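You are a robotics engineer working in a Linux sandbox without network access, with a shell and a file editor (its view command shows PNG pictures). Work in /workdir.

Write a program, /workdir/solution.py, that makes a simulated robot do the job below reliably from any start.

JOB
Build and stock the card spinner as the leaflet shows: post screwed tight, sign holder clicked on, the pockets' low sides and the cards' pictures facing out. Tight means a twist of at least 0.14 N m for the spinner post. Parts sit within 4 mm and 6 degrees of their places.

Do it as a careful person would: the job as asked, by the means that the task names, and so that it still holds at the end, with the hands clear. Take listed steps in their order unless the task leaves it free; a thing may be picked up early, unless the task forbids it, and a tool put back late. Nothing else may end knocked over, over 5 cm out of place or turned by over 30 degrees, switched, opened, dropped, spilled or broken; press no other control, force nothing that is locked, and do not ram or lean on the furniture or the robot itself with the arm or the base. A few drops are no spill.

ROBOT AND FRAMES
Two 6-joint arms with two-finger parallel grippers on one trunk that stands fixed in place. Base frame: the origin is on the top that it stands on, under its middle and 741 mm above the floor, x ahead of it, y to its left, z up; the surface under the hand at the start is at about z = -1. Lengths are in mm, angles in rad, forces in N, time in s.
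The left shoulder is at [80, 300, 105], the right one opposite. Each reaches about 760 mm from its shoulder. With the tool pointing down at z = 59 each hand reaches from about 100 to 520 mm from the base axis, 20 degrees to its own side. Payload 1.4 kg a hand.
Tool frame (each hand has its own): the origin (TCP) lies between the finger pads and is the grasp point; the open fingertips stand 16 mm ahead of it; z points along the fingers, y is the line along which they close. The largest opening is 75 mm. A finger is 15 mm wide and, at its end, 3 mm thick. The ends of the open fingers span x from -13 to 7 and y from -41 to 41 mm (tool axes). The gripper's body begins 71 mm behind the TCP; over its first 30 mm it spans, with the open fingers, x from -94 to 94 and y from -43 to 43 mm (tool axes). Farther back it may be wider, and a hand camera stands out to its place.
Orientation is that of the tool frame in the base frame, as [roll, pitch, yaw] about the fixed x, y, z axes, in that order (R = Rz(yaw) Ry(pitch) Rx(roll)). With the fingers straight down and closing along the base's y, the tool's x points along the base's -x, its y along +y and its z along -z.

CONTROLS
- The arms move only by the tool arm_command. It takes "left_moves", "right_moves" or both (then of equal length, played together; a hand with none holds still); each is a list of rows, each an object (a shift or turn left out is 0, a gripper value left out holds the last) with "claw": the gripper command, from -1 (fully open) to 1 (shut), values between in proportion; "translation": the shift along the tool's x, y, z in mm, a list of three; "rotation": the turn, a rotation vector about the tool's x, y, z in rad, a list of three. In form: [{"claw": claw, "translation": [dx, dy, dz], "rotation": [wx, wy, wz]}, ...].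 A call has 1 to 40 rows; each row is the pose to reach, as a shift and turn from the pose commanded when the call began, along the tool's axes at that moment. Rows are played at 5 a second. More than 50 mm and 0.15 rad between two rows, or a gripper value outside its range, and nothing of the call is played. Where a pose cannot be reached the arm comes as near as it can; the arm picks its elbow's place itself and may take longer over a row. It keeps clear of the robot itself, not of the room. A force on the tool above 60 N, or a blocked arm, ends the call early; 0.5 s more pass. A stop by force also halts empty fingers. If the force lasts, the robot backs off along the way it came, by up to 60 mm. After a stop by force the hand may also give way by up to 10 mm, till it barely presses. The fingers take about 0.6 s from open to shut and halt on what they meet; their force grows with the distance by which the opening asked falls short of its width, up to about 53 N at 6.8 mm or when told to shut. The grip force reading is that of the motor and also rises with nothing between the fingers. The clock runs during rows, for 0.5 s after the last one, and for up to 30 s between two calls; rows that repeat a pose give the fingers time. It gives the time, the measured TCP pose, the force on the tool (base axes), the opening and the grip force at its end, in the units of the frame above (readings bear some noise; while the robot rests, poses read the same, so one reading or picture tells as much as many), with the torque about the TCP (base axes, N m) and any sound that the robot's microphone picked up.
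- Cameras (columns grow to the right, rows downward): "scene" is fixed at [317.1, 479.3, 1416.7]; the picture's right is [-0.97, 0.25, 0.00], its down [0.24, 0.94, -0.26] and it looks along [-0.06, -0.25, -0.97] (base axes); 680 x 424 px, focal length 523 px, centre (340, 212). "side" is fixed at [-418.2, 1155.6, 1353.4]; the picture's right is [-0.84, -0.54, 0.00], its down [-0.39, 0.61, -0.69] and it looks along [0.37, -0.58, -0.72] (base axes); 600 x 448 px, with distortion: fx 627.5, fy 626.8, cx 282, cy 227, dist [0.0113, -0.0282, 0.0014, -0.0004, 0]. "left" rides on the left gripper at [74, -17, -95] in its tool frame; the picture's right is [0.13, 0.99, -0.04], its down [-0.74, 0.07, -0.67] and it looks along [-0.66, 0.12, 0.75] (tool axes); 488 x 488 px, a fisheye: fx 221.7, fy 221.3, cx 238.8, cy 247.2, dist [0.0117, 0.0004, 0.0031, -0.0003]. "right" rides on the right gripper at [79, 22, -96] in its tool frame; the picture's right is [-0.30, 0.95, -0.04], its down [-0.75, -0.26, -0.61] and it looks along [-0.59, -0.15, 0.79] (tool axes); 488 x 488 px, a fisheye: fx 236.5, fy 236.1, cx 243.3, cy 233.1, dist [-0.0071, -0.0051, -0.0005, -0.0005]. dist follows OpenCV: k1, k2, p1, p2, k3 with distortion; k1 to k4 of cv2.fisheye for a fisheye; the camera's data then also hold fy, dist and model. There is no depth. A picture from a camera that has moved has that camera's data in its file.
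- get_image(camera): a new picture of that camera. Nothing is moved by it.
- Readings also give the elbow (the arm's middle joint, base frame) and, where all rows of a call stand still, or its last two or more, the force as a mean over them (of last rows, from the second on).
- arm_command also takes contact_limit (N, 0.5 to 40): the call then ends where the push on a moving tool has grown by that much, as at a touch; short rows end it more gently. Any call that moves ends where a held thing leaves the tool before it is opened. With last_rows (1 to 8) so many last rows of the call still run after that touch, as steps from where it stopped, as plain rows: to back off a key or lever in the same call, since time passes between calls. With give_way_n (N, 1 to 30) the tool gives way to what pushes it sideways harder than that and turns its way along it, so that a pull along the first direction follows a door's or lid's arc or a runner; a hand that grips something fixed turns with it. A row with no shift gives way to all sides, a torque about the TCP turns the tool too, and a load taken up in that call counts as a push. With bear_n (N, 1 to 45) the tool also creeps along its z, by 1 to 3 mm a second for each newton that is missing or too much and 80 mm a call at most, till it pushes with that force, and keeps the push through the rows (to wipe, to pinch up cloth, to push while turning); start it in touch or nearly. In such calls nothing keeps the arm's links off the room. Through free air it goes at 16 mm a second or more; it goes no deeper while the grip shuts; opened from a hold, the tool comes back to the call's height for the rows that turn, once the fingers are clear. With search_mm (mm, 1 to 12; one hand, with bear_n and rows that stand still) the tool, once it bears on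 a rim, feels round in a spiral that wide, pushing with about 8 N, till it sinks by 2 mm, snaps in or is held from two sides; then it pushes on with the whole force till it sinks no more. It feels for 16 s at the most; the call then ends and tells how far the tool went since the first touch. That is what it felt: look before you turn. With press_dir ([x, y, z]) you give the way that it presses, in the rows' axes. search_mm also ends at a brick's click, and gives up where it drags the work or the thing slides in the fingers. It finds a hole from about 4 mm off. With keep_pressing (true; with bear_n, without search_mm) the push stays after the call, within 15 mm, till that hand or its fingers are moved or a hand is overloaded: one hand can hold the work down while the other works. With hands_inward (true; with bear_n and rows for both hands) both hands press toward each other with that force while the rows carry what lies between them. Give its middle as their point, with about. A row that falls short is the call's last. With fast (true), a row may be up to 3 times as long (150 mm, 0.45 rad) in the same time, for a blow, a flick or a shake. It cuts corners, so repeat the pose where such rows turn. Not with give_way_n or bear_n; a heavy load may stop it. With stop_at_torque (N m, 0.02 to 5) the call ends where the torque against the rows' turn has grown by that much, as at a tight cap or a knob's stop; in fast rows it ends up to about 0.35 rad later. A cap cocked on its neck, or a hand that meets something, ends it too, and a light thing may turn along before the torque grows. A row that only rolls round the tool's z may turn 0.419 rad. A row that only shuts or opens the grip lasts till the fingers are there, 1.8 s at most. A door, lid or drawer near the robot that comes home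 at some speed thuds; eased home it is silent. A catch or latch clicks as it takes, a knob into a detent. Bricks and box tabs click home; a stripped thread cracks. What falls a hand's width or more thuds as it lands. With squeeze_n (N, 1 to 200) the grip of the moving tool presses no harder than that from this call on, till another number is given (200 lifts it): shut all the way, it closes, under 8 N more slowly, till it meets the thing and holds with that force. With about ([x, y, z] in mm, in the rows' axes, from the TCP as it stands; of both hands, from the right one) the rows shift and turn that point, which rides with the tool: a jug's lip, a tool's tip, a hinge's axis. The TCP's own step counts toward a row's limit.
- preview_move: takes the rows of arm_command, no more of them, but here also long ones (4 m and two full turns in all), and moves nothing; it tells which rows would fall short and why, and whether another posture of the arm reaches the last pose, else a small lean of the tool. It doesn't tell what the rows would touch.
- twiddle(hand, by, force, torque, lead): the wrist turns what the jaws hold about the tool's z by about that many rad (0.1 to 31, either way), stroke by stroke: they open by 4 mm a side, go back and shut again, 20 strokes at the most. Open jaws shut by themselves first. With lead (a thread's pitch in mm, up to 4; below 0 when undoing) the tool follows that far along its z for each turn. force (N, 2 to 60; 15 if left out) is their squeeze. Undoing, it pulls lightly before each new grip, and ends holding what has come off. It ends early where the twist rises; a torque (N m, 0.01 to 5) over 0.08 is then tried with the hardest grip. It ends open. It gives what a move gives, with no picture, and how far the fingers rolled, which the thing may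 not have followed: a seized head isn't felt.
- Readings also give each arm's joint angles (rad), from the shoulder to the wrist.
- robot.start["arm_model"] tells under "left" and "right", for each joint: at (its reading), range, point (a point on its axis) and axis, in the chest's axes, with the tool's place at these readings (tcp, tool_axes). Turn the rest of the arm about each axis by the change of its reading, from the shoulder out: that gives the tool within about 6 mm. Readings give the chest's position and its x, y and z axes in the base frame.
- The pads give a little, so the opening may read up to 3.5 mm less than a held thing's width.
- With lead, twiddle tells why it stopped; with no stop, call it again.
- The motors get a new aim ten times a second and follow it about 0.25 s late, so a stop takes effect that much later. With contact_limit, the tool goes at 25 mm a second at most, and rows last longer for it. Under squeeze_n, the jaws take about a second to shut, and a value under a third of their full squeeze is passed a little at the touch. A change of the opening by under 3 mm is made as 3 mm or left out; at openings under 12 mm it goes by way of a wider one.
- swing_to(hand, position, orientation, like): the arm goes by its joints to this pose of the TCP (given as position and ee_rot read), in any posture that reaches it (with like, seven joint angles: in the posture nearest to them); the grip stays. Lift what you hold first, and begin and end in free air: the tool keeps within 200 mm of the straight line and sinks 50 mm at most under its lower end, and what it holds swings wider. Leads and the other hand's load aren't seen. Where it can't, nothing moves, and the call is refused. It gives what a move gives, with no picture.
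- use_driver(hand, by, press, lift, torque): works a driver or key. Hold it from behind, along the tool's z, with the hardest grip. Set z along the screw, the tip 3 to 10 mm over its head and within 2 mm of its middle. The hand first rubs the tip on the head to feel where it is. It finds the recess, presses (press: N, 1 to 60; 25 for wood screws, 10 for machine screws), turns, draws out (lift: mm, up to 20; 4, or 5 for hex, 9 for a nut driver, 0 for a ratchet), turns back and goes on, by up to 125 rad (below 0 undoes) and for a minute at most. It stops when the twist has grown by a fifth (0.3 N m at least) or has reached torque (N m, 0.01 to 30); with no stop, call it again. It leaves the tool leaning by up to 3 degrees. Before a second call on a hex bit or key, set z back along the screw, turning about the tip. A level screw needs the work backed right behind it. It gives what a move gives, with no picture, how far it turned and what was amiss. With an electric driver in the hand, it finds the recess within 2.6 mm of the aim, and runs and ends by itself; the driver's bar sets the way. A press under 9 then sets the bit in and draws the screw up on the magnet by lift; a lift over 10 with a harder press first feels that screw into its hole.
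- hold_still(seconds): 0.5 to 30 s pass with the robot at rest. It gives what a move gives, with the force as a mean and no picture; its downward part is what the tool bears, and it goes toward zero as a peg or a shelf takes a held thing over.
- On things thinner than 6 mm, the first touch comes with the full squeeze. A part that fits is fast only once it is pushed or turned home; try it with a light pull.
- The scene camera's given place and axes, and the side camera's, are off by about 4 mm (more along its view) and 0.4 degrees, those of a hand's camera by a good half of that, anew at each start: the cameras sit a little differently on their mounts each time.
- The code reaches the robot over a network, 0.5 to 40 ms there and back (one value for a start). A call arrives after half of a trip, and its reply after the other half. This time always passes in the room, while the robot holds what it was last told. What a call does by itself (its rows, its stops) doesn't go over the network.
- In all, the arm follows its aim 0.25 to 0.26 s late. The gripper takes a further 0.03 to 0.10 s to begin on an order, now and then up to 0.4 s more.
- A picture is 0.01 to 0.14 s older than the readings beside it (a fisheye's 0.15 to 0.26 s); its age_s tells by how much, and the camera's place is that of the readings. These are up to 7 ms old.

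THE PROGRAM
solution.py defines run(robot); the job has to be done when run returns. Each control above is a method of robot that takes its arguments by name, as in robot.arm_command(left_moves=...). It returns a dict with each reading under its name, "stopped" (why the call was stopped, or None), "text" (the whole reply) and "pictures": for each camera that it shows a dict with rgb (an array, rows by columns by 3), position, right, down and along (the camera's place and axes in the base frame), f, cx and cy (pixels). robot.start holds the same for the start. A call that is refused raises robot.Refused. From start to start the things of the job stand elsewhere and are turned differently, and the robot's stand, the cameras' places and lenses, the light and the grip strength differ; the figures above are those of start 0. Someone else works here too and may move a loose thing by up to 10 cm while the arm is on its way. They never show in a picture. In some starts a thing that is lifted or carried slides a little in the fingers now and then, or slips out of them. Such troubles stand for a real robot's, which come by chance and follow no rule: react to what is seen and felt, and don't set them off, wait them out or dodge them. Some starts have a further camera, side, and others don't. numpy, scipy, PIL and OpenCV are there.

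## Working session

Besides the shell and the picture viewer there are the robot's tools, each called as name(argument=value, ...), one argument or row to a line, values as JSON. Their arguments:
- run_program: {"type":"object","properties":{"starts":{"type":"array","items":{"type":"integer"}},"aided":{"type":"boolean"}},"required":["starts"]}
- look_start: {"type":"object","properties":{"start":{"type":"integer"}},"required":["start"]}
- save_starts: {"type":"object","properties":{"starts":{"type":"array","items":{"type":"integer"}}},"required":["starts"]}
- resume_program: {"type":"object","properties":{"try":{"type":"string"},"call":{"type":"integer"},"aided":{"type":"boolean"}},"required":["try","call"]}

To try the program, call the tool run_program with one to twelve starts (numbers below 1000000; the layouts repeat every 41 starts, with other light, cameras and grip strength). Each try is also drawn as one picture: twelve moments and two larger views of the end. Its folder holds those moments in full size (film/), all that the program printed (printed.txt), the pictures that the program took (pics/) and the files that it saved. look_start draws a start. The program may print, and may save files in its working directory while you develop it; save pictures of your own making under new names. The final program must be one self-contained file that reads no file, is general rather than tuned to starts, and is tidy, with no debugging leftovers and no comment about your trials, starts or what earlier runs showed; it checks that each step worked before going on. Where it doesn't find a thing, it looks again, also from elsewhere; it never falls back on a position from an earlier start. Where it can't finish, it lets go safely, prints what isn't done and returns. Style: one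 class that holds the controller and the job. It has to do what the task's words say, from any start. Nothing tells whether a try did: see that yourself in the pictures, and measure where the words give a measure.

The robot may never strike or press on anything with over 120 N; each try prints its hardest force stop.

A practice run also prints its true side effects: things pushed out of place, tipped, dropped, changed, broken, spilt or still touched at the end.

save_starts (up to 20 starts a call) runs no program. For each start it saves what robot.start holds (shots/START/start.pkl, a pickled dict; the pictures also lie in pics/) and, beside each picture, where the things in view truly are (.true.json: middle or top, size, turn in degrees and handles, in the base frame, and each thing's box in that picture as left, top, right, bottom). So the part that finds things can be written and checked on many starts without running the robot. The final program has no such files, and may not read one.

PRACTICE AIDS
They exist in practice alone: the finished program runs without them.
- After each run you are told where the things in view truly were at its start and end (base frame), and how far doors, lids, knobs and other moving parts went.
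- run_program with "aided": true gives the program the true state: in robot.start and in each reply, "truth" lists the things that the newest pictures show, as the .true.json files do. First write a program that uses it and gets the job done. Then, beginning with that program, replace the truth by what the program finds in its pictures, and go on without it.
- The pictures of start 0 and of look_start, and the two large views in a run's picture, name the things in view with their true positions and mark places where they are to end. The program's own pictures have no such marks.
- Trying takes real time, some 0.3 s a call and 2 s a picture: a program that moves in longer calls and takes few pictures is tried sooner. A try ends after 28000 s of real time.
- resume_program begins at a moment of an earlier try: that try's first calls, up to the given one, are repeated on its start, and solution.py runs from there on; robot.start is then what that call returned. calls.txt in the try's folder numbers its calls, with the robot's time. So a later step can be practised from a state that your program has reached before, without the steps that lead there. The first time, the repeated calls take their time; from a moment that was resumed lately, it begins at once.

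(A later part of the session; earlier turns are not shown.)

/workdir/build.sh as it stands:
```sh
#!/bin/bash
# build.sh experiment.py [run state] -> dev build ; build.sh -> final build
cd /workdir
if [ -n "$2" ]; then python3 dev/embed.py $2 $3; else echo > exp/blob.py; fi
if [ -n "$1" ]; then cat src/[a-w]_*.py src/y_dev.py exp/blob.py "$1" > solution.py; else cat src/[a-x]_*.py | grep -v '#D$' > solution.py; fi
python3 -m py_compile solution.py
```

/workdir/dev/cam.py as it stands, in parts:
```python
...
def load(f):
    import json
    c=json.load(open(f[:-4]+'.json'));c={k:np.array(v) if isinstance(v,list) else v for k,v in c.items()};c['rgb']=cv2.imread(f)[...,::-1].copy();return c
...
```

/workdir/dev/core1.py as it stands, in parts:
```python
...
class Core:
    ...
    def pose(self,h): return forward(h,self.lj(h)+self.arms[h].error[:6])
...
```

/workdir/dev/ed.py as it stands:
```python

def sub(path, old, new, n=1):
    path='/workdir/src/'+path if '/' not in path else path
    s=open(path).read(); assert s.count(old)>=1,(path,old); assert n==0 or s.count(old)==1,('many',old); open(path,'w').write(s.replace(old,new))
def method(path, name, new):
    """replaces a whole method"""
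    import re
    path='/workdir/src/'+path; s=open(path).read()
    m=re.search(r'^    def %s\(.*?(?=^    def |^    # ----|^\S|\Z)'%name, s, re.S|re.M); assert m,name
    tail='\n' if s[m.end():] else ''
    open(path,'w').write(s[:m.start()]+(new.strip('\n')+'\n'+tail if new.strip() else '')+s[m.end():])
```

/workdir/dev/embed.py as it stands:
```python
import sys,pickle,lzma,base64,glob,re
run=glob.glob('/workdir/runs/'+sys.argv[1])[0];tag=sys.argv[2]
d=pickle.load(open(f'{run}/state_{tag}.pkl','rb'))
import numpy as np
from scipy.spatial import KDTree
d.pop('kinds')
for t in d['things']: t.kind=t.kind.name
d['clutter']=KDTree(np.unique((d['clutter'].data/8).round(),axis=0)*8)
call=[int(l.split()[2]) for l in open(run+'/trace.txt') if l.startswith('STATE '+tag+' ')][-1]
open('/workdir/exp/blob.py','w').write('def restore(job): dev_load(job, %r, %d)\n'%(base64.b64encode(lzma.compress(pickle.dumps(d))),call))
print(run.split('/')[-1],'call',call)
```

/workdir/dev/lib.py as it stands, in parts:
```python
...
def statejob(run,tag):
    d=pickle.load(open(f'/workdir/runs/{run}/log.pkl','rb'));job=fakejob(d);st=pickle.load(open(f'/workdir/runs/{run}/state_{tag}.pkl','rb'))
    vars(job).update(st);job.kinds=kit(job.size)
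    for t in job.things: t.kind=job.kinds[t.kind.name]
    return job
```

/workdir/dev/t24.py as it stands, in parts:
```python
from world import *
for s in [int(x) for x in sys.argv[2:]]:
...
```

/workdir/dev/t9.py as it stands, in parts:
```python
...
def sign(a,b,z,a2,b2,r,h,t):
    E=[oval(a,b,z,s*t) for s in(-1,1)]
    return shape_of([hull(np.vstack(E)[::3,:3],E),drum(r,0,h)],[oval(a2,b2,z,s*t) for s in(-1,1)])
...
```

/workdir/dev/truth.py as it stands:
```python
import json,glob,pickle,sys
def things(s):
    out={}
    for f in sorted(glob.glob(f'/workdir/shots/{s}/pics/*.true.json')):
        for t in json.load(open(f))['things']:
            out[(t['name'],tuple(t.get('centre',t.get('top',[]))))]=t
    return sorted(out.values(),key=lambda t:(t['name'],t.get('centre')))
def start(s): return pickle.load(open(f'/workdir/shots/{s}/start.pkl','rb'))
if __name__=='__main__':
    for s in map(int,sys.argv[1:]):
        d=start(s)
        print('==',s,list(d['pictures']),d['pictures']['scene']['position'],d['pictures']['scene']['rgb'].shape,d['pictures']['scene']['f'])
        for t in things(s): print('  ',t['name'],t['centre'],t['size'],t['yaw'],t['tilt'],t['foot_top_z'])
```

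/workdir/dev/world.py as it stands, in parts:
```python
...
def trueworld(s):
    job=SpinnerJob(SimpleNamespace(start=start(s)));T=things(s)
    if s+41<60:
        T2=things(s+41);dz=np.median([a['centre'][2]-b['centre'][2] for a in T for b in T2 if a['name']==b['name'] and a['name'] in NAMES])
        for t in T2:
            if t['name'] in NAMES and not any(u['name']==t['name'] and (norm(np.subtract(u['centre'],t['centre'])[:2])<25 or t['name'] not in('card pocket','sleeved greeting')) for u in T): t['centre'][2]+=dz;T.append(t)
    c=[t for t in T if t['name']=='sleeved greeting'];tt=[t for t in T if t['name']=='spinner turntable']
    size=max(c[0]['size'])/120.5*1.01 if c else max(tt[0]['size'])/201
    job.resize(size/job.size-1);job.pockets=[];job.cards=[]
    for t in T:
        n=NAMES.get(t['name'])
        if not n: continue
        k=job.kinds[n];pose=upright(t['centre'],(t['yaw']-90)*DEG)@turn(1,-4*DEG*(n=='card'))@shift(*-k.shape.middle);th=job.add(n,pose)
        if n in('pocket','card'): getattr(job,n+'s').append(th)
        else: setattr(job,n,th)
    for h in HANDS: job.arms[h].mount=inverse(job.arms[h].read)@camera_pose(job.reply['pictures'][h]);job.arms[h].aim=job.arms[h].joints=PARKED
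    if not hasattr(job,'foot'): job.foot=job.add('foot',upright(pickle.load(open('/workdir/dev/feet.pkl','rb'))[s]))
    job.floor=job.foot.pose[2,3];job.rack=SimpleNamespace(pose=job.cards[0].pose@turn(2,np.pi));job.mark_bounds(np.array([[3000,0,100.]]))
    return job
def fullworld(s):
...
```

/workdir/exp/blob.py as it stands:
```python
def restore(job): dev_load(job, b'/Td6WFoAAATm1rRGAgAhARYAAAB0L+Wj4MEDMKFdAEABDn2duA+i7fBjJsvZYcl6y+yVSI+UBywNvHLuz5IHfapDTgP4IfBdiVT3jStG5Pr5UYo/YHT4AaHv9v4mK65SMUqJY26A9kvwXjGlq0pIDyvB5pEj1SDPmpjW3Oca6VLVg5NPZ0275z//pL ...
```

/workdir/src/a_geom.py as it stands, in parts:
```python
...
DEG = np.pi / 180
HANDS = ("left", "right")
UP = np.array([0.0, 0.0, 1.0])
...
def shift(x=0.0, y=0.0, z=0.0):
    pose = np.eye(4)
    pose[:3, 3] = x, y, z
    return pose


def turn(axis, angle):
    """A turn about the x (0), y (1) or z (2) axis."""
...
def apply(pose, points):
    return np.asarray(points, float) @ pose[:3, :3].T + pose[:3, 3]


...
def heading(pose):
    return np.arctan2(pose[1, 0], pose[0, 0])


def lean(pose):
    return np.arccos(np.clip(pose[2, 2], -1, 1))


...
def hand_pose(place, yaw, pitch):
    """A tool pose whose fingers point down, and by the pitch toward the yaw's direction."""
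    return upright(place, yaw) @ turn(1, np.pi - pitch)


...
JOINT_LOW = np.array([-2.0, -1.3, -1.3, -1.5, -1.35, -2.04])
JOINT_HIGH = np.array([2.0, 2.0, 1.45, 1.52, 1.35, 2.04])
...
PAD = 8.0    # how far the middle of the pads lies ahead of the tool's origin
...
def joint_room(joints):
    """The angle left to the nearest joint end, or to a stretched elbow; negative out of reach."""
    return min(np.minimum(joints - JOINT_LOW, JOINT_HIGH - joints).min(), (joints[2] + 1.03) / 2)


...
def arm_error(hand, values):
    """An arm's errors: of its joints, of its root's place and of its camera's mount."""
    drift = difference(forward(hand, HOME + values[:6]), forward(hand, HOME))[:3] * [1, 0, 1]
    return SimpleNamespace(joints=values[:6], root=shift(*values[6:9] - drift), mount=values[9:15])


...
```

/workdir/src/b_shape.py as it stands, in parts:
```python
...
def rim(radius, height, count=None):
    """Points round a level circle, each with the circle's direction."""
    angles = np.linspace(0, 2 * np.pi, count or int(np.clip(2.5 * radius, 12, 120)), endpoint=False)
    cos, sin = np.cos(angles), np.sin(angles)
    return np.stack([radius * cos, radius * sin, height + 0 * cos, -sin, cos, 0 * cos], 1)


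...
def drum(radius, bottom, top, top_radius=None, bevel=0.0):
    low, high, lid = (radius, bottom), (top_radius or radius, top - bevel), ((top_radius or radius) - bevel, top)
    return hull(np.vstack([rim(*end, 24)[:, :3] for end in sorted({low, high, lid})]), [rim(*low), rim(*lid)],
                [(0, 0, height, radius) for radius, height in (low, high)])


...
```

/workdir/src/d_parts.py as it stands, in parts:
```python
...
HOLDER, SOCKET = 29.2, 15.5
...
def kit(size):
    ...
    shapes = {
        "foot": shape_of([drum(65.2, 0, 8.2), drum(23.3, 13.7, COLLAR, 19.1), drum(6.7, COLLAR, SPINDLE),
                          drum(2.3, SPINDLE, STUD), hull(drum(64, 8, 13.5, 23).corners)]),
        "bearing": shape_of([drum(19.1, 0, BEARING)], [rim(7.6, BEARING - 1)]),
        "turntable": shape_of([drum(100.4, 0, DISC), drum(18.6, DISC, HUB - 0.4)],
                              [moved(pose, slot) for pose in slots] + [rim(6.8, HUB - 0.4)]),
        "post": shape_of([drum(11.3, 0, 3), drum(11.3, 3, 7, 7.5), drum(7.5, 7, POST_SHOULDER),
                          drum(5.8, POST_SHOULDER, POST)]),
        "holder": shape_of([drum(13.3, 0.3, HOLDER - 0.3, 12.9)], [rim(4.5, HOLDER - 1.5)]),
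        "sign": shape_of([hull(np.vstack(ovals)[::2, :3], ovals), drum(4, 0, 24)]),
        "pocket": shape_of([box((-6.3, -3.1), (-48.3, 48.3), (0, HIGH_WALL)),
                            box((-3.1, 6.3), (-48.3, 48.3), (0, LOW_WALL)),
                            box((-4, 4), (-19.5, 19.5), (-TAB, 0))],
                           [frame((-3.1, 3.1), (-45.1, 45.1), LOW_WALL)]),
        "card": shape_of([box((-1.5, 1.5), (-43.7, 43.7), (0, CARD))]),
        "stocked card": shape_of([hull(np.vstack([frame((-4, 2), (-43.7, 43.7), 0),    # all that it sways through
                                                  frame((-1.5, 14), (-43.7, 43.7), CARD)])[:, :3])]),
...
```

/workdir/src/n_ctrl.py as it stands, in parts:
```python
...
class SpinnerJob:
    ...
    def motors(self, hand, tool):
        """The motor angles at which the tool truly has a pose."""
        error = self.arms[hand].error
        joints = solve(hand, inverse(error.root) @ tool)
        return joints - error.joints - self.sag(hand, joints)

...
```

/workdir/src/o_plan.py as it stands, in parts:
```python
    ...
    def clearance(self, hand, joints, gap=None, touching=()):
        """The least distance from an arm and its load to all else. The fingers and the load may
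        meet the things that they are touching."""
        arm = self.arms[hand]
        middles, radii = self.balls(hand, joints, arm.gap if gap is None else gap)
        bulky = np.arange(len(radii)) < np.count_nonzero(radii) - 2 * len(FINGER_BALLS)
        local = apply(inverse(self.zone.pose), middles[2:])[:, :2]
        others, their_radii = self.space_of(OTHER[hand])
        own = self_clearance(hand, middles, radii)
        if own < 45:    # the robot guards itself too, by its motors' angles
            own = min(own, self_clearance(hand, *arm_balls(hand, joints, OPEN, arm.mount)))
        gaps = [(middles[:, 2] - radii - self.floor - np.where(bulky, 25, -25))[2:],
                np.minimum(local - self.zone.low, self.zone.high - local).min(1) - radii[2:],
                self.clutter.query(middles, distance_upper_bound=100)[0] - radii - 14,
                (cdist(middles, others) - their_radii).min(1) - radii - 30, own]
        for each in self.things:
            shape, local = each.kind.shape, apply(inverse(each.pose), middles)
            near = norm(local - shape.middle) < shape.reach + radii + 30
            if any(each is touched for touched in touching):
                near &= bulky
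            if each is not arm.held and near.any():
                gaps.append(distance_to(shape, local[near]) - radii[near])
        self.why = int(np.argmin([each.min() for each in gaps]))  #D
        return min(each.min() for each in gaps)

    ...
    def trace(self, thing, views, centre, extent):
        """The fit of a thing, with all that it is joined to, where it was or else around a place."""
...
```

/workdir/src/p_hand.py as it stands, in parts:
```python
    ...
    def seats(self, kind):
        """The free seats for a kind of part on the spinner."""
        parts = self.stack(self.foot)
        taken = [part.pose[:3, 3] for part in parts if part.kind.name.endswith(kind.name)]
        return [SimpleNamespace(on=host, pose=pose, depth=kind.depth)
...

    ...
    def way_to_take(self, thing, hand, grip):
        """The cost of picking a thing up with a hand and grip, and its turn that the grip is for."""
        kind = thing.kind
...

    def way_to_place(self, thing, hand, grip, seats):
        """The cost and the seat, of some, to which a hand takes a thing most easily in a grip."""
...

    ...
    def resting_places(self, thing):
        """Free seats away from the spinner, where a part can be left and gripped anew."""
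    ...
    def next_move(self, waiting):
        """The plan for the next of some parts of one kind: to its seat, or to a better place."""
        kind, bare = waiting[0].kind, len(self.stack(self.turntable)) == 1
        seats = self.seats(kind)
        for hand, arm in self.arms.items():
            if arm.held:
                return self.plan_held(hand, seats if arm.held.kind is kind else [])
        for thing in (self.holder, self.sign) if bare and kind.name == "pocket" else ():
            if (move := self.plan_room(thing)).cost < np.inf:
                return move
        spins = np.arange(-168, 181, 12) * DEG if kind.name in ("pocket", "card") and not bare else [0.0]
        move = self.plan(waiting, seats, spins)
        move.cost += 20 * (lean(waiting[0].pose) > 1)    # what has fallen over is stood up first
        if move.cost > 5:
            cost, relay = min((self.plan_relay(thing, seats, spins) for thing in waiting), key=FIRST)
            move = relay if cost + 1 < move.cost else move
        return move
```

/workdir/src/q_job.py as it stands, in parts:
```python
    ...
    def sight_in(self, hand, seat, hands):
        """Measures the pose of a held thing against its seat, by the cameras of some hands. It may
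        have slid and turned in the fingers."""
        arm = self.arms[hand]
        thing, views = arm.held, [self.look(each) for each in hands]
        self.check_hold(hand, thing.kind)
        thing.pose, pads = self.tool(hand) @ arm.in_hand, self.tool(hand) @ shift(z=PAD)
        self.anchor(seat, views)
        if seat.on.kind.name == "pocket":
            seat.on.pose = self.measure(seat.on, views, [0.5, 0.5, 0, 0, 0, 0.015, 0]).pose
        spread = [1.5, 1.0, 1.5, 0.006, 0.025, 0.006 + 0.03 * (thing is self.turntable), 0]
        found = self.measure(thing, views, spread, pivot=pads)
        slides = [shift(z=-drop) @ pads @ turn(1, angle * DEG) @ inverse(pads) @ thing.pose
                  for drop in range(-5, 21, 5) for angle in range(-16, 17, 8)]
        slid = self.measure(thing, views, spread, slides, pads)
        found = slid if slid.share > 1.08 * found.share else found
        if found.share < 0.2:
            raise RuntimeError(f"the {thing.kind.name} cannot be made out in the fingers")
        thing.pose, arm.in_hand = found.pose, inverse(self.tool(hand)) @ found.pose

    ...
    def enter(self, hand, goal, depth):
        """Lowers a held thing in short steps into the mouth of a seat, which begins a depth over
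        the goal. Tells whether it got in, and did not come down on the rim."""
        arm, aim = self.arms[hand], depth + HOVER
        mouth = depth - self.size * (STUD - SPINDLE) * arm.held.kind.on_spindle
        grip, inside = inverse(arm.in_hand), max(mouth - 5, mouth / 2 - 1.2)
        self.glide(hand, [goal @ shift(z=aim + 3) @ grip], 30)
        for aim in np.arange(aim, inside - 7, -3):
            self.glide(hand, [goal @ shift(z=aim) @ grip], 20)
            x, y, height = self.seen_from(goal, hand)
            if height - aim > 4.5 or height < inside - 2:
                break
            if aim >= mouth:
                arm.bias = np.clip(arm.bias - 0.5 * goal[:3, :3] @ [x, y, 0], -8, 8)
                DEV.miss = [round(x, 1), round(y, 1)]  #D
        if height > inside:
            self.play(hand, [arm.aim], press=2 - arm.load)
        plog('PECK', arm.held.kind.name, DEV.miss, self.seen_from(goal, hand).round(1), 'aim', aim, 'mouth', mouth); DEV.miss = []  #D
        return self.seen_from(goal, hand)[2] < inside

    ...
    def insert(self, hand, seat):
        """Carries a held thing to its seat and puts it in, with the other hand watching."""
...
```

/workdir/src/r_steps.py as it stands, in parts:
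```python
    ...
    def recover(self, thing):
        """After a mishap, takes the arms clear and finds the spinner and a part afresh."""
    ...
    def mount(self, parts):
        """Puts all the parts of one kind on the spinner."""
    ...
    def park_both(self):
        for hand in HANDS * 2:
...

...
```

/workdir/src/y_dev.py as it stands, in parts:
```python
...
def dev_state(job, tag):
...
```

```bash
cd /workdir && python3 - <<'E'
import sys,re; sys.path.insert(0,'/workdir/dev')
from ed import *
sub('d_parts.py','[drum(13.3, 0.3, HOLDER - 0.3, 12.9)], [rim(4.5, HOLDER - 1.5)]','[drum(13.3, 0.6, HOLDER - 1.2, bevel=1.5)], [rim(4.5, HOLDER - 1.2)]')
sub('q_job.py','found = slid if slid.share > 1.08 * found.share else found','found = slid if slid.share > found.share * (1 + 2 / np.sqrt(found.count + 1)) else found')
E
for k in post holder sign pocket; do echo -n "$k: "; cat runs/02[89]*/trace.txt runs/031*/trace.txt | grep "^PECK $k" | sed -E 's/.*\[.* ([-0-9.]+) *\] aim.*mouth (.*)/\1/; s/.* ([-0-9.]+) *\] aim.*/\1/' | sort -n | tr '\n' ' '; echo; done; python3 - <<'E'
import glob,re
for f in sorted(glob.glob('/workdir/runs/031*/trace.txt')):
    L=re.sub(r'\n (?=[0-9])',' ',open(f).read()).split('\n');L=[l for l in L if l.startswith('fit ')]
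    for a,b in zip(L,L[1:]):
        m=re.match(r'fit \d+ (\S+) .* share \[(.*?)\] (\d+) d',b);n=re.match(r'fit \d+ (\S+) .* share \[(.*?)\] (\d+) d',a)
        if m and n and len(m[2].split())>20:
            r=max(map(float,m[2].split()))/float(n[2])
            if r>1.05: print(f[-13:-10],m[1],n[2],n[3],round(r,2),a[a.find('err'):],'->',b[b.find('err'):])
E
```

```text
post: -0.4 -0.1 0.1 0.1 0.2 0.3 0.4 0.5 0.6 0.7 0.7 0.8 1. 
holder: 1.5 1.9 2.1 2.5 2.9 3. 3.3 3.3 7.1 7.9 9.6 10.1 
sign: 4.1 5.5 7. 7.7 
pocket: -1.5 0.2 0.3 0.6 0.6 0.7 0.7 0.9 1. 1. 1.2 1.2 1.3 1.3 1.4 1.4 1.5 1.6 1.6 1.7 1.8 2.1 2.1 2.1 2.2 2.3 2.3 2.3 2.5 2.5 2.6 2.7 2.7 2.7 3.1 3.2 3.2 3.2 3.3 3.5 3.6 3.8 4. 4.3 5.2 5.4 5.5 5.6 5.7 5.7 5.7 5.7 5.7 5.9 6.1 6.8 6.8 6.9 8.8 13.3 13.7 13.9 14.1 16.4 16.5 16.8 17.9 18.4 18.8 19.2 19.3 19.6 
131 bearing 0.51 112 1.2 err [-4.4  2.8 -3.7] tilt 1.5/0 -> err [-4.4  4.1 -5.5] tilt 0.1/0
153 bearing 0.42 107 1.07 err [-7.   0.6 -1.5] tilt 0.8/6 -> err [-9.4 -2.  -7.1] tilt 0.2/6
165 pocket 0.45 260 1.33 err [-3.1 -1.7  2.9] yaw -0 tilt 0.7/1 -> err [-3.2 -1.5 -3.1] yaw -0 tilt 0.8/1
165 pocket 0.51 222 1.06 err [-2.4 -2.1 -3. ] yaw -0 tilt 0.4/0 -> err [-2.  -1.9 -2.4] yaw -0 tilt 2.1/0
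165 card 0.52 188 1.19 err [-1.9 -0.8 -4.3] yaw -1 tilt 3.1/3 -> err [-2.1 -0.6 -5.6] yaw -1 tilt 2.9/3Traceback (most recent call last):
  File "<stdin>", line 7, in <module>
ValueError: could not convert string to float: '0.57 0.62 0.5 '
```

```bash
cd /workdir && python3 - <<'E'
import sys,re; sys.path.insert(0,'/workdir/dev')
from ed import *
sub('q_job.py','max(mouth - 5, mouth / 2 - 1.2)','max(mouth - 5, 0.55 * mouth)')
E
cat > exp/e12.py <<'E'
def experiment(job):
    restore(job); job.recover(job.post); dev_state(job, 'found'); job.park_both(); job.mount([job.post])
E
./build.sh exp/e12.py 031_start191 mishap226
```

```text
031_start191 call 226
```

resume_program(
  try="031_start191",
  call=226,
  aided=true,
)

```text
start 191: the program ran to its end; ended at 508 s after 43 calls; force stops 0; side effects: none; picture: runs/038_start191/film.png
truly, at the start (base frame, mm): thrust bearing middle [213.0, 217.0, 7.0], turned -59.0 degrees; spinner turntable middle [253.0, 356.0, 20.0], turned 66.0 degrees; oval sign middle [362.0, 247.0, 31.0], turned -55.0 degrees; card pocket middle [263.0, -176.0, 33.0], turned 103.0 degrees; sleeved greeting middle [282.0, -274.0, 62.0], turned -77.0 degrees; card pocket middle [302.0, -167.0, 33.0], turned 103.0 degrees; sleeved greeting middle [322.0, -264.0, 62.0], turned -77.0 degrees; card pocket middle [342.0, -157.0, 33.0], turned 103.0 degrees; sleeved greeting middle [362.0, -255.0, 62.0], turned -77.0 degrees; card pocket middle [382.0, -148.0, 33.0], turned 103.0 degrees; sleeved greeting middle [408.0, -244.0, 62.0], turned -77.0 degrees; card pocket middle [422.0, -138.0, 33.0], turned 103.0 degrees; sleeved greeting middle [442.0, -236.0, 62.0], turned -77.0 degrees; spinner post middle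 [328.0, 233.0, 54.0], turned -33.0 degrees; sign holder middle [274.0, 218.0, 16.0], turned -146.0 degrees; pocket rack middle [353.0, -204.0, 8.0], turned -77.0 degrees
truly, at the end (base frame, mm): thrust bearing middle [378.0, 47.0, 18.0], turned -134.0 degrees; spinner turntable middle [378.0, 47.0, 39.0], turned -27.0 degrees; oval sign middle [463.0, 402.0, -2.0], turned -159.0 degrees; card pocket middle [263.0, -176.0, 33.0], turned 103.0 degrees; sleeved greeting middle [282.0, -274.0, 62.0], turned -77.0 degrees; card pocket middle [302.0, -167.0, 33.0], turned 103.0 degrees; sleeved greeting middle [322.0, -264.0, 62.0], turned -77.0 degrees; card pocket middle [342.0, -157.0, 33.0], turned 103.0 degrees; sleeved greeting middle [362.0, -255.0, 62.0], turned -77.0 degrees; card pocket middle [382.0, -148.0, 33.0], turned 103.0 degrees; sleeved greeting middle [408.0, -244.0, 62.0], turned -77.0 degrees; card pocket middle [422.0, -138.0, 33.0], turned 103.0 degrees; sleeved greeting middle [442.0, -236.0, 62.0], turned -77.0 degrees; spinner post middle [362.0, 220.0, 10.0], turned 160.0 degrees; sign holder middle [274.0, 218.0, 16.0], turned -145.0 degrees; yellow t-shirt middle [166.0, 640.0, 24.0], its own corners (two of the hem, then the upper outer ends) [[176.0, 691.0, -4.0], [183.0, 626.0, -4.0], [202.0, 560.0, -4.0], [116.0, 697.0, -4.0]], the middle of its top edge [162.0, 584.0, 17.0], 20% lying open
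RuntimeError: no hand can take the post to its place
```

```bash
cd /workdir && dev/cl $(ls runs | tail -1) 150 | grep -v "follow<travel\|TWIST\|screw_on\|settle\| enter " | head -50
```

```text
 227 l move_fingers<recover 4 374 83.3 165.5 lag 0 0.5 -0.3 F 0 1 0 Tz -0.02 gap 13.9 0
 228 r move_fingers<recover 4 163.2 -455.3 319.4 lag 1.2 -1.1 0.4 F 0 0 -1 Tz 0.02 gap 75 0.1
seek turntable array375.64 44.08 18.48 -45 0 0.57 0.44
TRACE turntable 0.57 0.57
FOUND turntable 0.57 2007 -0.6 0.8 -1.2 -0 -0 0.6 err -2.4 -2.9 -4 yaw 0 tilt 0.0/2
seek post None 0.17
seek fallen post array341.31 170.29 2.23 157 83 0.64 0.44
TRACE post 0.11 0.64
FOUND post 0.64 352 13.9 -60.2 2.7 21.4 107.1 120.2 err -1.3 -3 -1.9 tilt 83.4/83
STATE found 265
Traceback most recent call last:
 try: experimentjob
 restorejob; job.recoverjob.post; dev_statejob found; job.park_both; job.mountjob.post
 raise RuntimeErrorf"no hand can take the {waiting0.kind.name} to its place"
RuntimeError: no hand can take the post to its place

STATE fail 265
```

```bash
cd /workdir/dev && cat > t30.py <<'E'
from lib import *
job=statejob('038_start191','found');p=job.post
print([ (h,job.arms[h].aim) for h in HANDS])
for g in p.kind.grips:
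    pitch=round(np.arctan2(-g[2,0],-g[2,2])/DEG)
    if pitch>=32:
        print(pitch,apply(g,PAD*UP).round(),[np.round(job.way_to_take(p,h,g),1) for h in HANDS],[round(job.way_to_place(p,h,g,job.resting_places(p))[0],1) for h in HANDS],[round(job.way_to_place(p,h,g,job.seats(p.kind))[0],1) for h in HANDS])
print(len(job.resting_places(p)),job.board.pose[:3,3])
E
python3 t30.py
```

```text
[('left', array([ 0.9 , -0.55, -0.05,  1.4 ,  0.  ,  0.  ])), ('right', array([-0.9 , -0.55, -0.05,  1.4 ,  0.  ,  0.  ]))]
32 [ 0.  0. 62.] [array([inf,  0.]), array([inf,  0.])] [np.float64(0.0), inf] [np.float64(0.2), np.float64(0.7)]
40 [ 0.  0. 62.] [array([inf,  0.]), array([inf,  0.])] [np.float64(0.1), inf] [np.float64(0.0), np.float64(0.3)]
48 [ 0.  0. 62.] [array([inf,  0.]), array([inf,  0.])] [np.float64(0.1), inf] [np.float64(0.0), np.float64(0.0)]
56 [ 0.  0. 62.] [array([inf,  0.]), array([inf,  0.])] [np.float64(0.2), inf] [np.float64(0.0), np.float64(0.0)]
64 [ 0.  0. 62.] [array([inf,  0.]), array([inf,  0.])] [inf, inf] [np.float64(0.0), np.float64(0.0)]
72 [ 0.  0. 62.] [array([inf,  0.]), array([inf,  0.])] [inf, inf] [np.float64(0.0), np.float64(0.0)]
32 [ 0.  0. 78.] [array([inf,  0.]), array([inf,  0.])] [np.float64(0.0), inf] [np.float64(0.3), np.float64(0.8)]
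40 [ 0.  0. 78.] [array([inf,  0.]), array([inf,  0.])] [np.float64(0.1), inf] [np.float64(0.0), np.float64(0.4)]
48 [ 0.  0. 78.] [array([inf,  0.]), array([inf,  0.])] [np.float64(0.1), inf] [np.float64(0.0), np.float64(0.1)]
56 [ 0.  0. 78.] [array([inf,  0.]), array([inf,  0.])] [np.float64(0.1), inf] [np.float64(0.0), np.float64(0.0)]
64 [ 0.  0. 78.] [array([inf,  0.]), array([inf,  0.])] [np.float64(0.7), inf] [np.float64(0.0), np.float64(0.0)]
72 [ 0.  0. 78.] [array([inf,  0.]), array([inf,  0.])] [inf, inf] [np.float64(0.0), np.float64(0.0)]
16 [252.51 354.03  -0.32]
```

```bash
cd /workdir/dev && cat > t30.py <<'E'
from lib import *
job=statejob('038_start191','found');p=job.post;print(p.pose)
for z in (62,):
  for pitch in (56,72,90,110,130):
    for h in HANDS:
      out=[]
      for a in p.kind.alike:
        tool=p.pose@turn(2,a)@hand_pose([0,0,z],np.pi/2,pitch*DEG)@shift(z=-PAD)
        if abs(tool[2,1])<.1 and tool[2,2]<0:
            j=job.motors(h,tool);c=job.clearance(h,j,30,[p]);out.append((j.round(2),round(joint_room(j),2),round(c),job.why))
      print(pitch,h,out)
print(JOINT_LOW,JOINT_HIGH,[t.kind.name for t in job.things])
E
python3 t30.py
```

```text
[[ -0.92  -0.04   0.38 341.33]
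 [  0.38  -0.11   0.92 170.33]
 [  0.     0.99   0.11   2.24]
 [  0.     0.     0.     1.  ]]
56 left [(array([ 0.1 ,  0.53,  0.19,  1.13, -0.4 , -1.  ]), np.float64(0.39), -15, 6)]
56 right [(array([ 1.05,  1.36, -1.23,  1.95, -0.02, -0.11]), np.float64(-0.43), -21, 5)]
72 left [(array([-0.01,  0.38,  0.28,  1.02, -0.17, -1.15]), np.float64(0.5), -15, 6)]
72 right [(array([ 1.04,  1.3 , -1.23,  1.73,  0.01, -0.13]), np.float64(-0.21), -23, 5)]
90 left [(array([-0.16,  0.27,  0.36,  0.94,  0.13, -1.31]), np.float64(0.58), -9, 7)]
90 right [(array([ 1.03,  1.24, -1.22,  1.46,  0.05, -0.14]), np.float64(-0.1), -15, 5)]
110 left [(array([-0.35,  0.24,  0.41,  0.93,  0.48, -1.5 ]), np.float64(0.54), -3, 8)]
110 right [(array([ 1.01,  1.22, -1.21,  1.12,  0.11, -0.14]), np.float64(-0.09), 2, 9)]
130 left [(array([-0.53,  0.33,  0.39,  1.02,  0.82, -1.75]), np.float64(0.29), -22, 5)]
130 right [(array([ 1.  ,  0.86, -0.39,  0.31,  0.16, -0.11]), np.float64(0.32), -11, 5)]
[-2.   -1.3  -1.3  -1.5  -1.35 -2.04] [2.   2.   1.45 1.52 1.35 2.04] ['turntable', 'foot', 'rack', 'post', 'holder', 'bearing', 'sign', 'pocket', 'pocket', 'pocket', 'pocket', 'pocket', 'card', 'card', 'card', 'card', 'card']
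```

```bash
cd /workdir && cat > exp/e12.py <<'E'
def experiment(job):
    restore(job); job.sign.pose = shift(100, 150, -30) @ job.sign.pose; job.recover(job.post); dev_state(job, 'found'); job.park_both(); job.mount([job.post])
E
./build.sh exp/e12.py 031_start191 mishap226
```

```text
031_start191 call 226
```

resume_program(
  try="031_start191",
  call=226,
  aided=true,
)

```text
start 191: the program ran to its end; ended at 999 s after 362 calls; force stops 0; side effects: none; picture: runs/039_start191/film.png
truly, at the start (base frame, mm): thrust bearing middle [213.0, 217.0, 7.0], turned -59.0 degrees; spinner turntable middle [253.0, 356.0, 20.0], turned 66.0 degrees; oval sign middle [362.0, 247.0, 31.0], turned -55.0 degrees; card pocket middle [263.0, -176.0, 33.0], turned 103.0 degrees; sleeved greeting middle [282.0, -274.0, 62.0], turned -77.0 degrees; card pocket middle [302.0, -167.0, 33.0], turned 103.0 degrees; sleeved greeting middle [322.0, -264.0, 62.0], turned -77.0 degrees; card pocket middle [342.0, -157.0, 33.0], turned 103.0 degrees; sleeved greeting middle [362.0, -255.0, 62.0], turned -77.0 degrees; card pocket middle [382.0, -148.0, 33.0], turned 103.0 degrees; sleeved greeting middle [408.0, -244.0, 62.0], turned -77.0 degrees; card pocket middle [422.0, -138.0, 33.0], turned 103.0 degrees; sleeved greeting middle [442.0, -236.0, 62.0], turned -77.0 degrees; spinner post middle [328.0, 233.0, 54.0], turned -33.0 degrees; sign holder middle [274.0, 218.0, 16.0], turned -146.0 degrees; pocket rack middle [353.0, -204.0, 8.0], turned -77.0 degrees
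truly, at the end (base frame, mm): spinner turntable middle [359.0, 48.0, 39.0], turned -119.0 degrees; oval sign middle [463.0, 402.0, -2.0], turned -159.0 degrees; card pocket middle [263.0, -176.0, 33.0], turned 103.0 degrees; sleeved greeting middle [282.0, -274.0, 62.0], turned -77.0 degrees; card pocket middle [302.0, -167.0, 33.0], turned 103.0 degrees; sleeved greeting middle [322.0, -264.0, 62.0], turned -77.0 degrees; card pocket middle [342.0, -157.0, 33.0], turned 103.0 degrees; sleeved greeting middle [362.0, -255.0, 62.0], turned -77.0 degrees; card pocket middle [382.0, -148.0, 33.0], turned 103.0 degrees; sleeved greeting middle [408.0, -244.0, 62.0], turned -77.0 degrees; card pocket middle [422.0, -138.0, 33.0], turned 103.0 degrees; sleeved greeting middle [442.0, -236.0, 62.0], turned -77.0 degrees; spinner post middle [358.0, 49.0, 111.0], turned 44.0 degrees; sign holder middle [256.0, 332.0, 16.0], turned -136.0 degrees; turntable board middle [222.0, 436.0, 6.0], turned -66.0 degrees; yellow t-shirt middle [165.0, 640.0, 22.0], its own corners (two of the hem, then the upper outer ends) [[176.0, 691.0, -4.0], [183.0, 626.0, -4.0], [195.0, 572.0, -4.0], [116.0, 697.0, -4.0]], the middle of its top edge [157.0, 582.0, 14.0], 20% lying open
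Looking again: the post is not in its seat.
```

```bash
cd /workdir && dev/cl $(ls runs | tail -1) 150 | grep -v "follow<travel\|TWIST\|screw_on\|settle\| enter " | sed -E 's/share ([0-9.]+ ){10,}/share.. /; s/Tz [-0-9.]+ //' | tail -n +9 | head -50
```

```text
FOUND post 0.64 448 13.7 -60.5 2.9 21.8 107.4 119.6 err -1.2 -3.3 -2.1 tilt 83.9/83
STATE found 265
MOVE post left 2.12 to board pitch 64 0 0 78 call 265
fit 0 post 268 share 0.68 113 d 0.7 0.5 -0.2 0 -0 -0 err -2.1 -3.6 -2.3 tilt 83.9/83
 272 l take_hold 5 372.2 243.6 30.2 lag 0.7 1.4 8.3 F 1 1 5 gap 30.1 0.3
 280 l move_fingers<take_hold 4 369.8 242.3 27.4 lag 1.4 -4.4 17.2 F 0 0 5 gap 10.8 58.2
 281 l lift 9 368 244.4 44.3 lag -0.1 -1.1 -5.1 F 0 -1 -1 gap 10.8 57.7
 285 l slide_home 4 279.7 380.7 83.4 lag 0.2 -0.7 0.7 F 0 0 0 gap 10.3 57.3
 286 l slide_home 2 281.1 380.3 83.6 lag 1.3 -0.4 2.9 F 2 -1 1 gap 10.3 58.2
 287 l slide_home 2 281.4 380.4 82.4 lag 1.7 -0.6 1.7 F 0 -1 3 gap 10.3 57.8
 288 l slide_home 2 281.7 380.1 82.2 lag 2 -0.9 1.5 F 1 -1 7 gap 10.3 58.7
HOME -4.8 -2.9 2 4.19
 289 l let_go<carry_out 2 281.6 381.5 83.3 lag 2 -0.1 2.4 F -1 0 0 gap 10.3 58.4
 290 l let_go<carry_out 1 281.8 380.7 83.7 lag 0.9 -0.8 1.2 F 0 1 1 gap 10.3 57.3
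 291 l move_fingers<let_go 4 281.9 380.1 83.7 lag 0.7 -0.4 1.1 F 0 0 1 gap 30.4 0
 292 l let_go 8 284.7 380.2 131.3 lag -0.4 0 -1.9 F 0 0 0 gap 30.4 0.1
fit 1 post 294 296 share 0.15 127 d -1.9 0.8 -2.4 -0.2 0.3 -0 err -22.6 -33.4 36.1 tilt 0.4/91
fit 2 post 294 296 share 0.17 125 d -2.1 0.5 -2 -0.2 0.9 -0 err -22.7 -33 41.5 tilt 0.9/91
DONE post 0.15 127 0.17 -1.9 0.8 -2.4 -0.2 0.3 -0 err -23.2 -31.6 38.6 tilt 0.0/91 set
MISHAP the post is not in its seat call 296
STATE mishap296 296
 297 l move_fingers<recover 4 284.7 380.2 131.2 lag -0.3 -0.3 -2 F 0 -1 0 gap 44.4 0.1
 298 r move_fingers<recover 4 164.8 -454.8 319.8 lag 2.4 -0.9 0.8 F 0 -1 0 gap 75 0
seek turntable array376.33 44.43 18.26 28 0 0.55 0.42
TRACE turntable 0.55 0.55
FOUND turntable 0.55 2006 0.8 0.4 -0.6 -0 -0 0.2 err -1.7 -2.6 -4.2 yaw 1 tilt 0.0/2
seek post None 0.17
seek fallen post array282.22 379.47 10.22 147 92 0.67 0.53
TRACE post 0.18 0.67
FOUND post 0.68 487 -5.6 -13.9 10.6 -72.4 56 6.6 err -0.7 -3.1 -3.5 tilt 91.9/91
STATE post1 335
MOVE post left 22.43 to foot pitch 72 0 0 62 call 335
fit 3 post 338 share 0.71 110 d -0 0.9 -0.1 0 0 -0.2 err -1.1 -3.9 -3.6 tilt 91.9/91
 341 l take_hold 6 317.1 432.3 21 lag -0.8 1.6 2.5 F 1 0 1 gap 30.4 0.1
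 349 l move_fingers<take_hold 4 318.3 431.5 17.2 lag -0.8 -1 9.6 F 0 0 5 gap 13.9 58
 350 l lift 8 319.5 432.3 33.9 lag 0.2 0.4 -5.3 F 0 0 -2 gap 13.9 57.5
fit 4 post 354 356 share 0.68 219 d -0.6 0.4 1 -0 0.3 0.1 err 0.6 -2.8 -3.4 tilt 1.2/1
fit 5 post 354 356 share.. 0
fit 6 post 363 365 share 0.62 212 d -1.4 -0.7 -4.4 0 0.1 -0.1 err -3.3 -2 -1.1 tilt 1.2/1
fit 7 post 363 365 share.. 0.29
PECK post -0.7 -0.9 -1.5 -0.2 1.1 aim -0.18 mouth 5.82
 372 l slide_home 2 369.8 49.4 124 lag -1.3 1.5 -2 F -2 0 0 gap 13.8 58.1
 373 l slide_home 2 369.8 49.8 122.9 lag -2 1 -3.1 F 0 2 3 gap 13.8 58
 374 l slide_home 2 370 50.7 122.1 lag -2.1 1.6 -4 F 0 2 8 gap 13.8 58.6
HOME 0.1 0.5 -1.8 4.19
fit 8 post 381 383 share 0.59 231 d 0.7 -0.2 1.8 0 0 0 err -2.1 -1 -3 tilt 0.0/0
STANDING 2.04 0 378 47 114 -27 0 378 47 33 -134 0
fit 9 post 397 399 share 0.54 239 d 0.9 -0.2 1.3 -0 0 0 err -1.8 -1 -3.3 tilt 0.0/0
STANDING 1.71 0.33 377 48 114 -134 0 377 48 33 -134 0
fit 10 post 413 415 share 0.55 234 d 1 -0.2 0.9 -0 0 0 err -2.5 -1.2 -2.4 tilt 0.0/0
```

```bash
cd /workdir/dev && python3 - <<'E'
import pickle
d=pickle.load(open('/workdir/runs/039_start191/log.pkl','rb'));last={}
for v in d['views']:
    for t in v['truth'] or []:
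        if t['name'] in('sign holder','turntable board','spinner foot'):
            k=(tuple(t['centre']),t['yaw'])
            if last.get(t['name'])!=k: print(v['call'],t['name'],*k)
            last[t['name']]=k
E
./seg 039_start191 269 285 150 | grep -v "^fit"; ./cl 039_start191 | grep "TWIST\|STANDING\|DONE" | tail -14
```

```text
232 sign holder (274.0, 218.0, 16.0) -145.0
232 spinner foot (378.0, 47.0, 33.0) -134.0
241 turntable board (261.0, 325.0, 6.0) -76.0
294 sign holder (259.0, 330.0, 16.0) -136.0
294 turntable board (228.0, 434.0, 6.0) -67.0
354 sign holder (256.0, 332.0, 16.0) -136.0
397 spinner foot (377.0, 48.0, 33.0) -134.0
413 spinner foot (377.0, 49.0, 33.0) -134.0
428 spinner foot (375.0, 50.0, 33.0) -136.0
443 spinner foot (374.0, 50.0, 33.0) -136.0
458 spinner foot (373.0, 50.0, 33.0) -137.0
473 spinner foot (372.0, 50.0, 33.0) -138.0
488 spinner foot (372.0, 51.0, 33.0) -138.0
503 spinner foot (371.0, 51.0, 33.0) -139.0
518 spinner foot (370.0, 52.0, 33.0) -139.0
533 spinner foot (370.0, 53.0, 33.0) -139.0
548 spinner foot (369.0, 53.0, 33.0) -139.0
563 spinner foot (364.0, 50.0, 33.0) -158.0
576 spinner foot (358.0, 49.0, 33.0) 130.0
 272 l take_hold 5 372.2 243.6 30.2 lag 0.7 1.4 8.3 F 1 1 5 gap 30.1 0.3
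 settle -1 0.4 -11.9 -0.8 1.4 -11.4 -0.7 1.6 -11.4 -0.5 1.4 -11.6 -0.5 1.4 -11.5 -0.4 0.4 -11.9 bias -2.9 2.9 -8 
 280 l move_fingers<take_hold 4 369.8 242.3 27.4 lag 1.4 -4.4 17.2 F 0 0 5 gap 10.8 58.2
 281 l lift 9 368 244.4 44.3 lag -0.1 -1.1 -5.1 F 0 -1 -1 gap 10.8 57.7
 282 l follow<travel 21 274.5 380.8 89.7 lag -2 -0.6 -2.6 F 1 0 1 gap 10.5 58.6
 settle 3 0 2.4 -0.1 0.7 -1.1 bias 3 0 2.4
 285 l slide_home 4 279.7 380.7 83.4 lag 0.2 -0.7 0.7 F 0 0 0 gap 10.3 57.3
STANDING 0.08 1.96 372 51 112 -62 0 372 51 33 -138 0
TWIST 4 0.02 0.06 0.12 0.06 0.07 0.07
STANDING -0.18 2.22 371 51 112 -170 0 371 51 33 -139 0
TWIST 4 0.07 0.08 0.06 0.03 0.06 0.03
STANDING -0.44 2.48 370 52 112 81 0 370 52 33 -139 0
TWIST 4 0.05 -0.04 0.05 0.05 0.12 0.07
STANDING -0.73 2.77 370 53 111 -27 0 370 53 33 -139 0
TWIST 4 0.06 0.1 0.07 0.08 0.09 0.07
STANDING -1.08 3.12 369 53 111 -135 0 369 53 33 -139 0
TWIST 4 0.06 0.03 0.05 0.16 0.24 0.08
STANDING -1.19 3.23 364 50 111 116 0 364 50 33 -158 0
TWIST 10 0.11 0.29 0.41 0.33 0 0 
STANDING -1.37 3.41 358 49 111 44 0 358 49 33 130 0
DONE post 0.7 235 0.52 0.1 -0 0.5 -0 -0 0 err -1.5 -2.6 -3.4 tilt 0.0/0 set
```

```bash
cd /workdir && python3 - <<'E'
import sys,re; sys.path.insert(0,'/workdir/dev')
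from ed import *
sub('p_hand.py','''        move.cost += 20 * (lean(waiting[0].pose) > 1)    # what has fallen over is stood up first
''','')
sub('o_plan.py','np.where(bulky, 25, -25))[2:]','np.where(bulky, 25, -25 if touching else 8))[2:]')
E
cd dev; sed -i 's/^from world import \*/from world import */' t24.py; export OMP_NUM_THREADS=1 OPENBLAS_NUM_THREADS=1; (python3 t24.py 1 36 40 & python3 t24.py 2 36 40; wait); cat t23.py
```

```text
36 90 l0|l0|l0|l0l0l0(12)l1STUCK 8
40 90 l0|l0|l0|l0l0l1(-24)l1STUCK 10
36 90 l0|l0|l0|l0l0l0l0(-48)l2|l1l1(24)l0(72)l0(100/144)(48)l0|l0|l0>boardl1| 25
40 90 l0|l0|l0|l0l1l0(-24)l1STUCK 10
from world import *
for s in map(int,sys.argv[1:]):
  job=fullworld(s);print(s,'foot',job.foot.pose[:2,3],[ (t.pose[:2,3].round(),round(heading(t.pose)/DEG)) for t in job.pockets])
  for L in([job.bearing],[job.turntable],[job.post]):
    for t in L:
      seat=job.seats(t.kind)[0];t.pose=seat.on.pose@seat.pose;t.on=seat.on
  for t in job.pockets:
    W=sorted([(job.way_to_take(t,h,g)[0],h,g) for g in t.kind.grips for h in HANDS],key=FIRST)
    print(' ',sum(w[0]<9 for w in W),' '.join('%s%.1f/p%d/y%d'%(h[0],c,round(np.arctan2(-g[2,0],-g[2,2])/DEG),apply(g,PAD*UP)[1]) for c,h,g in W[:7]))
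```

```bash
cd /workdir/dev; export OMP_NUM_THREADS=1 OPENBLAS_NUM_THREADS=1; cat > t31.py <<'E'
from world import *
for s in map(int,sys.argv[2:]):
  job=fullworld(s);R=np.random.default_rng(int(sys.argv[1])+s)
  for h in HANDS: job.arms[h].error=arm_error(h,np.r_[R.normal(size=6)*[.3,.3,.4,3,1.5,1.5]*DEG,np.zeros(9)])
  t=min(job.pockets,key=lambda t:t.pose[0,3]);print(s,t.pose[:3,3],heading(t.pose)/DEG,'foot',job.foot.pose[:2,3],'card',min(job.cards,key=lambda t:t.pose[0,3]).pose[:2,3])
  job.things=[x for x in job.things if x is t or not any(x is y for y in job.pockets)]
  for flip in (0,np.pi):
   for h in HANDS:
    for yaw in (90,-90):
      rows=[]
      for y in (-40,-34,-17,0,17,34,40):
        r=''
        for p in range(-48,73,8):
          tool=t.pose@turn(2,flip)@hand_pose(job.size*np.array([-4.7,y,49]),yaw*DEG,p*DEG)@shift(z=-PAD);o=[]
          for z in (0,25):
            j=job.motors(h,shift(z=z)@tool);o.append((-99,'J%d'%np.argmin(np.minimum(j-JOINT_LOW,JOINT_HIGH-j))) if joint_room(j)<.03 else (job.clearance(h,j,17,[t]),'c%d'%job.why))
          c,w=min(o);r+=' %3s'%(w if c<-9 else int(c))
        rows.append('%4d'%y+r)
      if any(re.search(r' -?\d+ ',x[4:]+' ') for x in rows for re in [__import__('re')]): print(round(flip),h,yaw);print('\n'.join(rows))
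E
python3 t31.py 1 36 40
```

```text
36 [161.   150.     8.37] 13.0 foot [248.23 330.46] card [179.15  44.11]
0 left -90
 -40  J3  J3  J3  c5  -8  -7   0   0   0  -2  c4  c4  c4  c4  c4  J1
 -34  J3  J3  J3  c5  -8  -7   0   0   0  -7  c4  c4  c4  c4  c4  J1
 -17  J3  J3  J3  c5  -8  -7   0   1  -3  c4  c4  c4  c4  c4  J1  J1
   0  J3  J3  J3  c5  -8  -7   0   2  c4  c4  c4  c4  c4  c4  J1  J1
  17  J3  J3  J3  c6  -8  -7  -3  -7  c4  c4  c4  c4  c4  c4  c4  c4
  34  J3  J3  c6  c6  -8  -7  c4  c4  c4  c4  c4  c4  c4  c4  c4  J5
  40  J3  J3  c6  c6  -8  c4  c4  c4  c4  c4  c4  c4  c4  c4  J3  J5
0 right 90
 -40  J3  J3  J3  J3  J3  J3  c4  c4  c4  -3  -6  -7  -7  -8  -8  c0
 -34  J3  J3  J3  J3  J3  J3  c4  c4  c4  -4  -6  -7  -7  -8  c5  c0
 -17  J3  J3  J3  J3  J3  J3  J3  c4  c4  c4   0  -7  -7  -8  c5  c0
   0  J3  J3  J3  J3  J3  J3  J3  c4  c4  c4  -6  -1  -2  -8  c6  c0
  17  J3  J3  J3  J3  J3  J3  J3  J3  c4  c4  c4  -3  -2  -3  -8  c0
  34  J3  J3  J3  J3  J3  J3  J3  J3  c4  c4  c4  c4  -2  -3  -8  c0
  40  J3  J3  J3  J3  J3  J3  J3  J3  c4  c4  c4  c4  -3  -3  -8  c0
3 left 90
 -40  J3  J3  c6  c6  c6  -6  c4  c4  c4  c4  c4  c4  c4  c4  c4  J5
 -34  J3  J3  c6  c6  c6  -7  -8  c4  c4  c4  c4  c4  c4  c4  c4  J5
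 -17  J3  J3  J3  c6  c6  c6  -2  -3  c4  c4  c4  c4  c4  c4  c4  c4
   0  J3  J3  J3  c5  c5  c5  -4   3  c4  c4  c4  c4  c4  c4  c4  c4
  17  J3  J3  J3  c5  c5  c5  -4  -3  -3  c4  c4  c4  c4  c4  c4  J1
  34  J3  J3  J3  c5  c5  c5  -4  -3  -3  -3  c4  c4  c4  c4  c4  J1
  40  J3  J3  J3  c5  c5  c5  -4  -4  -3  -3  c4  c4  c4  c4  c4  J1
3 right -90
 -40  J3  J3  J3  J3  J3  J3  J3  J3  c4  c4  c4  c6  c6  c6  c6  c0
 -34  J3  J3  J3  J3  J3  J3  J3  J3  c4  c4  c4  c6  c6  c6  c6  c0
 -17  J3  J3  J3  J3  J3  J3  J3  J3  c4  c4  -8  c6  c6  c6  c6  c0
   0  J3  J3  J3  J3  J3  J3  J3  c4  c4  -7  -8  c6  c6  c6  c6  c0
  17  J3  J3  J3  J3  J3  J3  J3  c4  c4  -7  -8  c5  c5  c5  c5  c0
  34  J3  J3  J3  J3  J3  J3  J3  c4  -4  -7  -7  c5  c5  c5  c5  c0
  40  J3  J3  J3  J3  J3  J3  c4  c4  -3  -5  -7  c5  c5  c5  c5  c0
40 [146.   147.    11.03] 16.0 foot [247.47 396.37] card [174.31  45.94]
0 left -90
 -40  J3  J3  J3  c5  c5  -8  -4  -4  -4  -6  c4  c4  c4  c4  J1  J1
 -34  J3  J3  J3  c5  c5  -8  -4  -4  -4  c4  c4  c4  c4  c4  J1  J1
 -17  J3  J3  J3  c5  c5  -8  -4  -4  -7  c4  c4  c4  c4  J1  J1  J1
   0  J3  J3  J3  c5  c5  -8  -3   0  c4  c4  c4  c4  c4  J1  J1  J1
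  17  J3  J3  J3  c5  c6  -8  -6  c4  c4  c4  c4  c4  c4  J1  J1  c4
  34  J3  J3  c6  c5  c6  c4  c4  c4  c4  c4  c4  c4  J1  J1  J3  J5
  40  J3  J3  c6  c5  c6  c4  c4  c4  c4  c4  c4  c4  J1  J1  J3  J5
0 right 90
 -40  J3  J3  J3  J3  J3  J3  J3  c4  -5  -4  -5  c5  c5  c5  c0  c0
 -34  J3  J3  J3  J3  J3  J3  J3  c4  -7  -3  -5  c5  c5  c5  c0  c0
 -17  J3  J3  J3  J3  J3  J3  J3  c4  c4  -6  -1  c5  c5  c5  c0  c0
   0  J3  J3  J3  J3  J3  J3  J3  J3  c4  c4  -3   5  -3  -8  c0  c0
  17  J3  J3  J3  J3  J3  J3  J3  J3  c4  c4  -8   0   7   2  c0  c0
  34  J3  J3  J3  J3  J3  J3  J3  J3  c4  c4  c4  -6   3   2  c0  c0
  40  J3  J3  J3  J3  J3  J3  J3  J3  c4  c4  c4  -8   0   2  c0  c0
3 left 90
 -40  J3  J3  c6  c6  c6  c4  c4  c4  c4  c4  c4  c4  c4  c4  J3  J5
 -34  J3  J3  c6  c6  c6  c6  c4  c4  c4  c4  c4  c4  c4  J1  c4  J5
 -17  J3  J3  J3  c6  c6  c5  -3  -7  c4  c4  c4  c4  c4  J1  J1  c4
   0  J3  J3  J3  c5  c5  c5   0   2  c4  c4  c4  c4  c4  J1  J1  J1
  17  J3  J3  J3  c5  c5  c5   0   0  -5  c4  c4  c4  c4  c4  J1  J1
  34  J3  J3  J3  c5  c5  c5   0   0   0  -8  c4  c4  c4  c4  J1  J1
  40  J3  J3  J3  c5  c5  c5   0   0   0  -3  c4  c4  c4  c4  J1  J1
3 right -90
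 -40  J3  J3  J3  J3  J3  J3  J3  J3  c4  c4  c4  -3   1  -1  c0  c0
 -34  J3  J3  J3  J3  J3  J3  J3  J3  c4  c4  -7  -1   1  -1  c0  c0
 -17  J3  J3  J3  J3  J3  J3  J3  J3  c4  c4  -3   3   1  -1  c0  c0
   0  J3  J3  J3  J3  J3  J3  J3  J3  c4  -5   1   3  -3  c6  c6  c0
  17  J3  J3  J3  J3  J3  J3  J3  c4  c4   0  -1  c5  c5  c5  c5  c0
  34  J3  J3  J3  J3  J3  J3  J3  c4  -4  -1  -6  c5  c5  c5  c5  c0
  40  J3  J3  J3  J3  J3  J3  J3  c4  -1  -1  -6  c5  c5  c5  c5  c0
```

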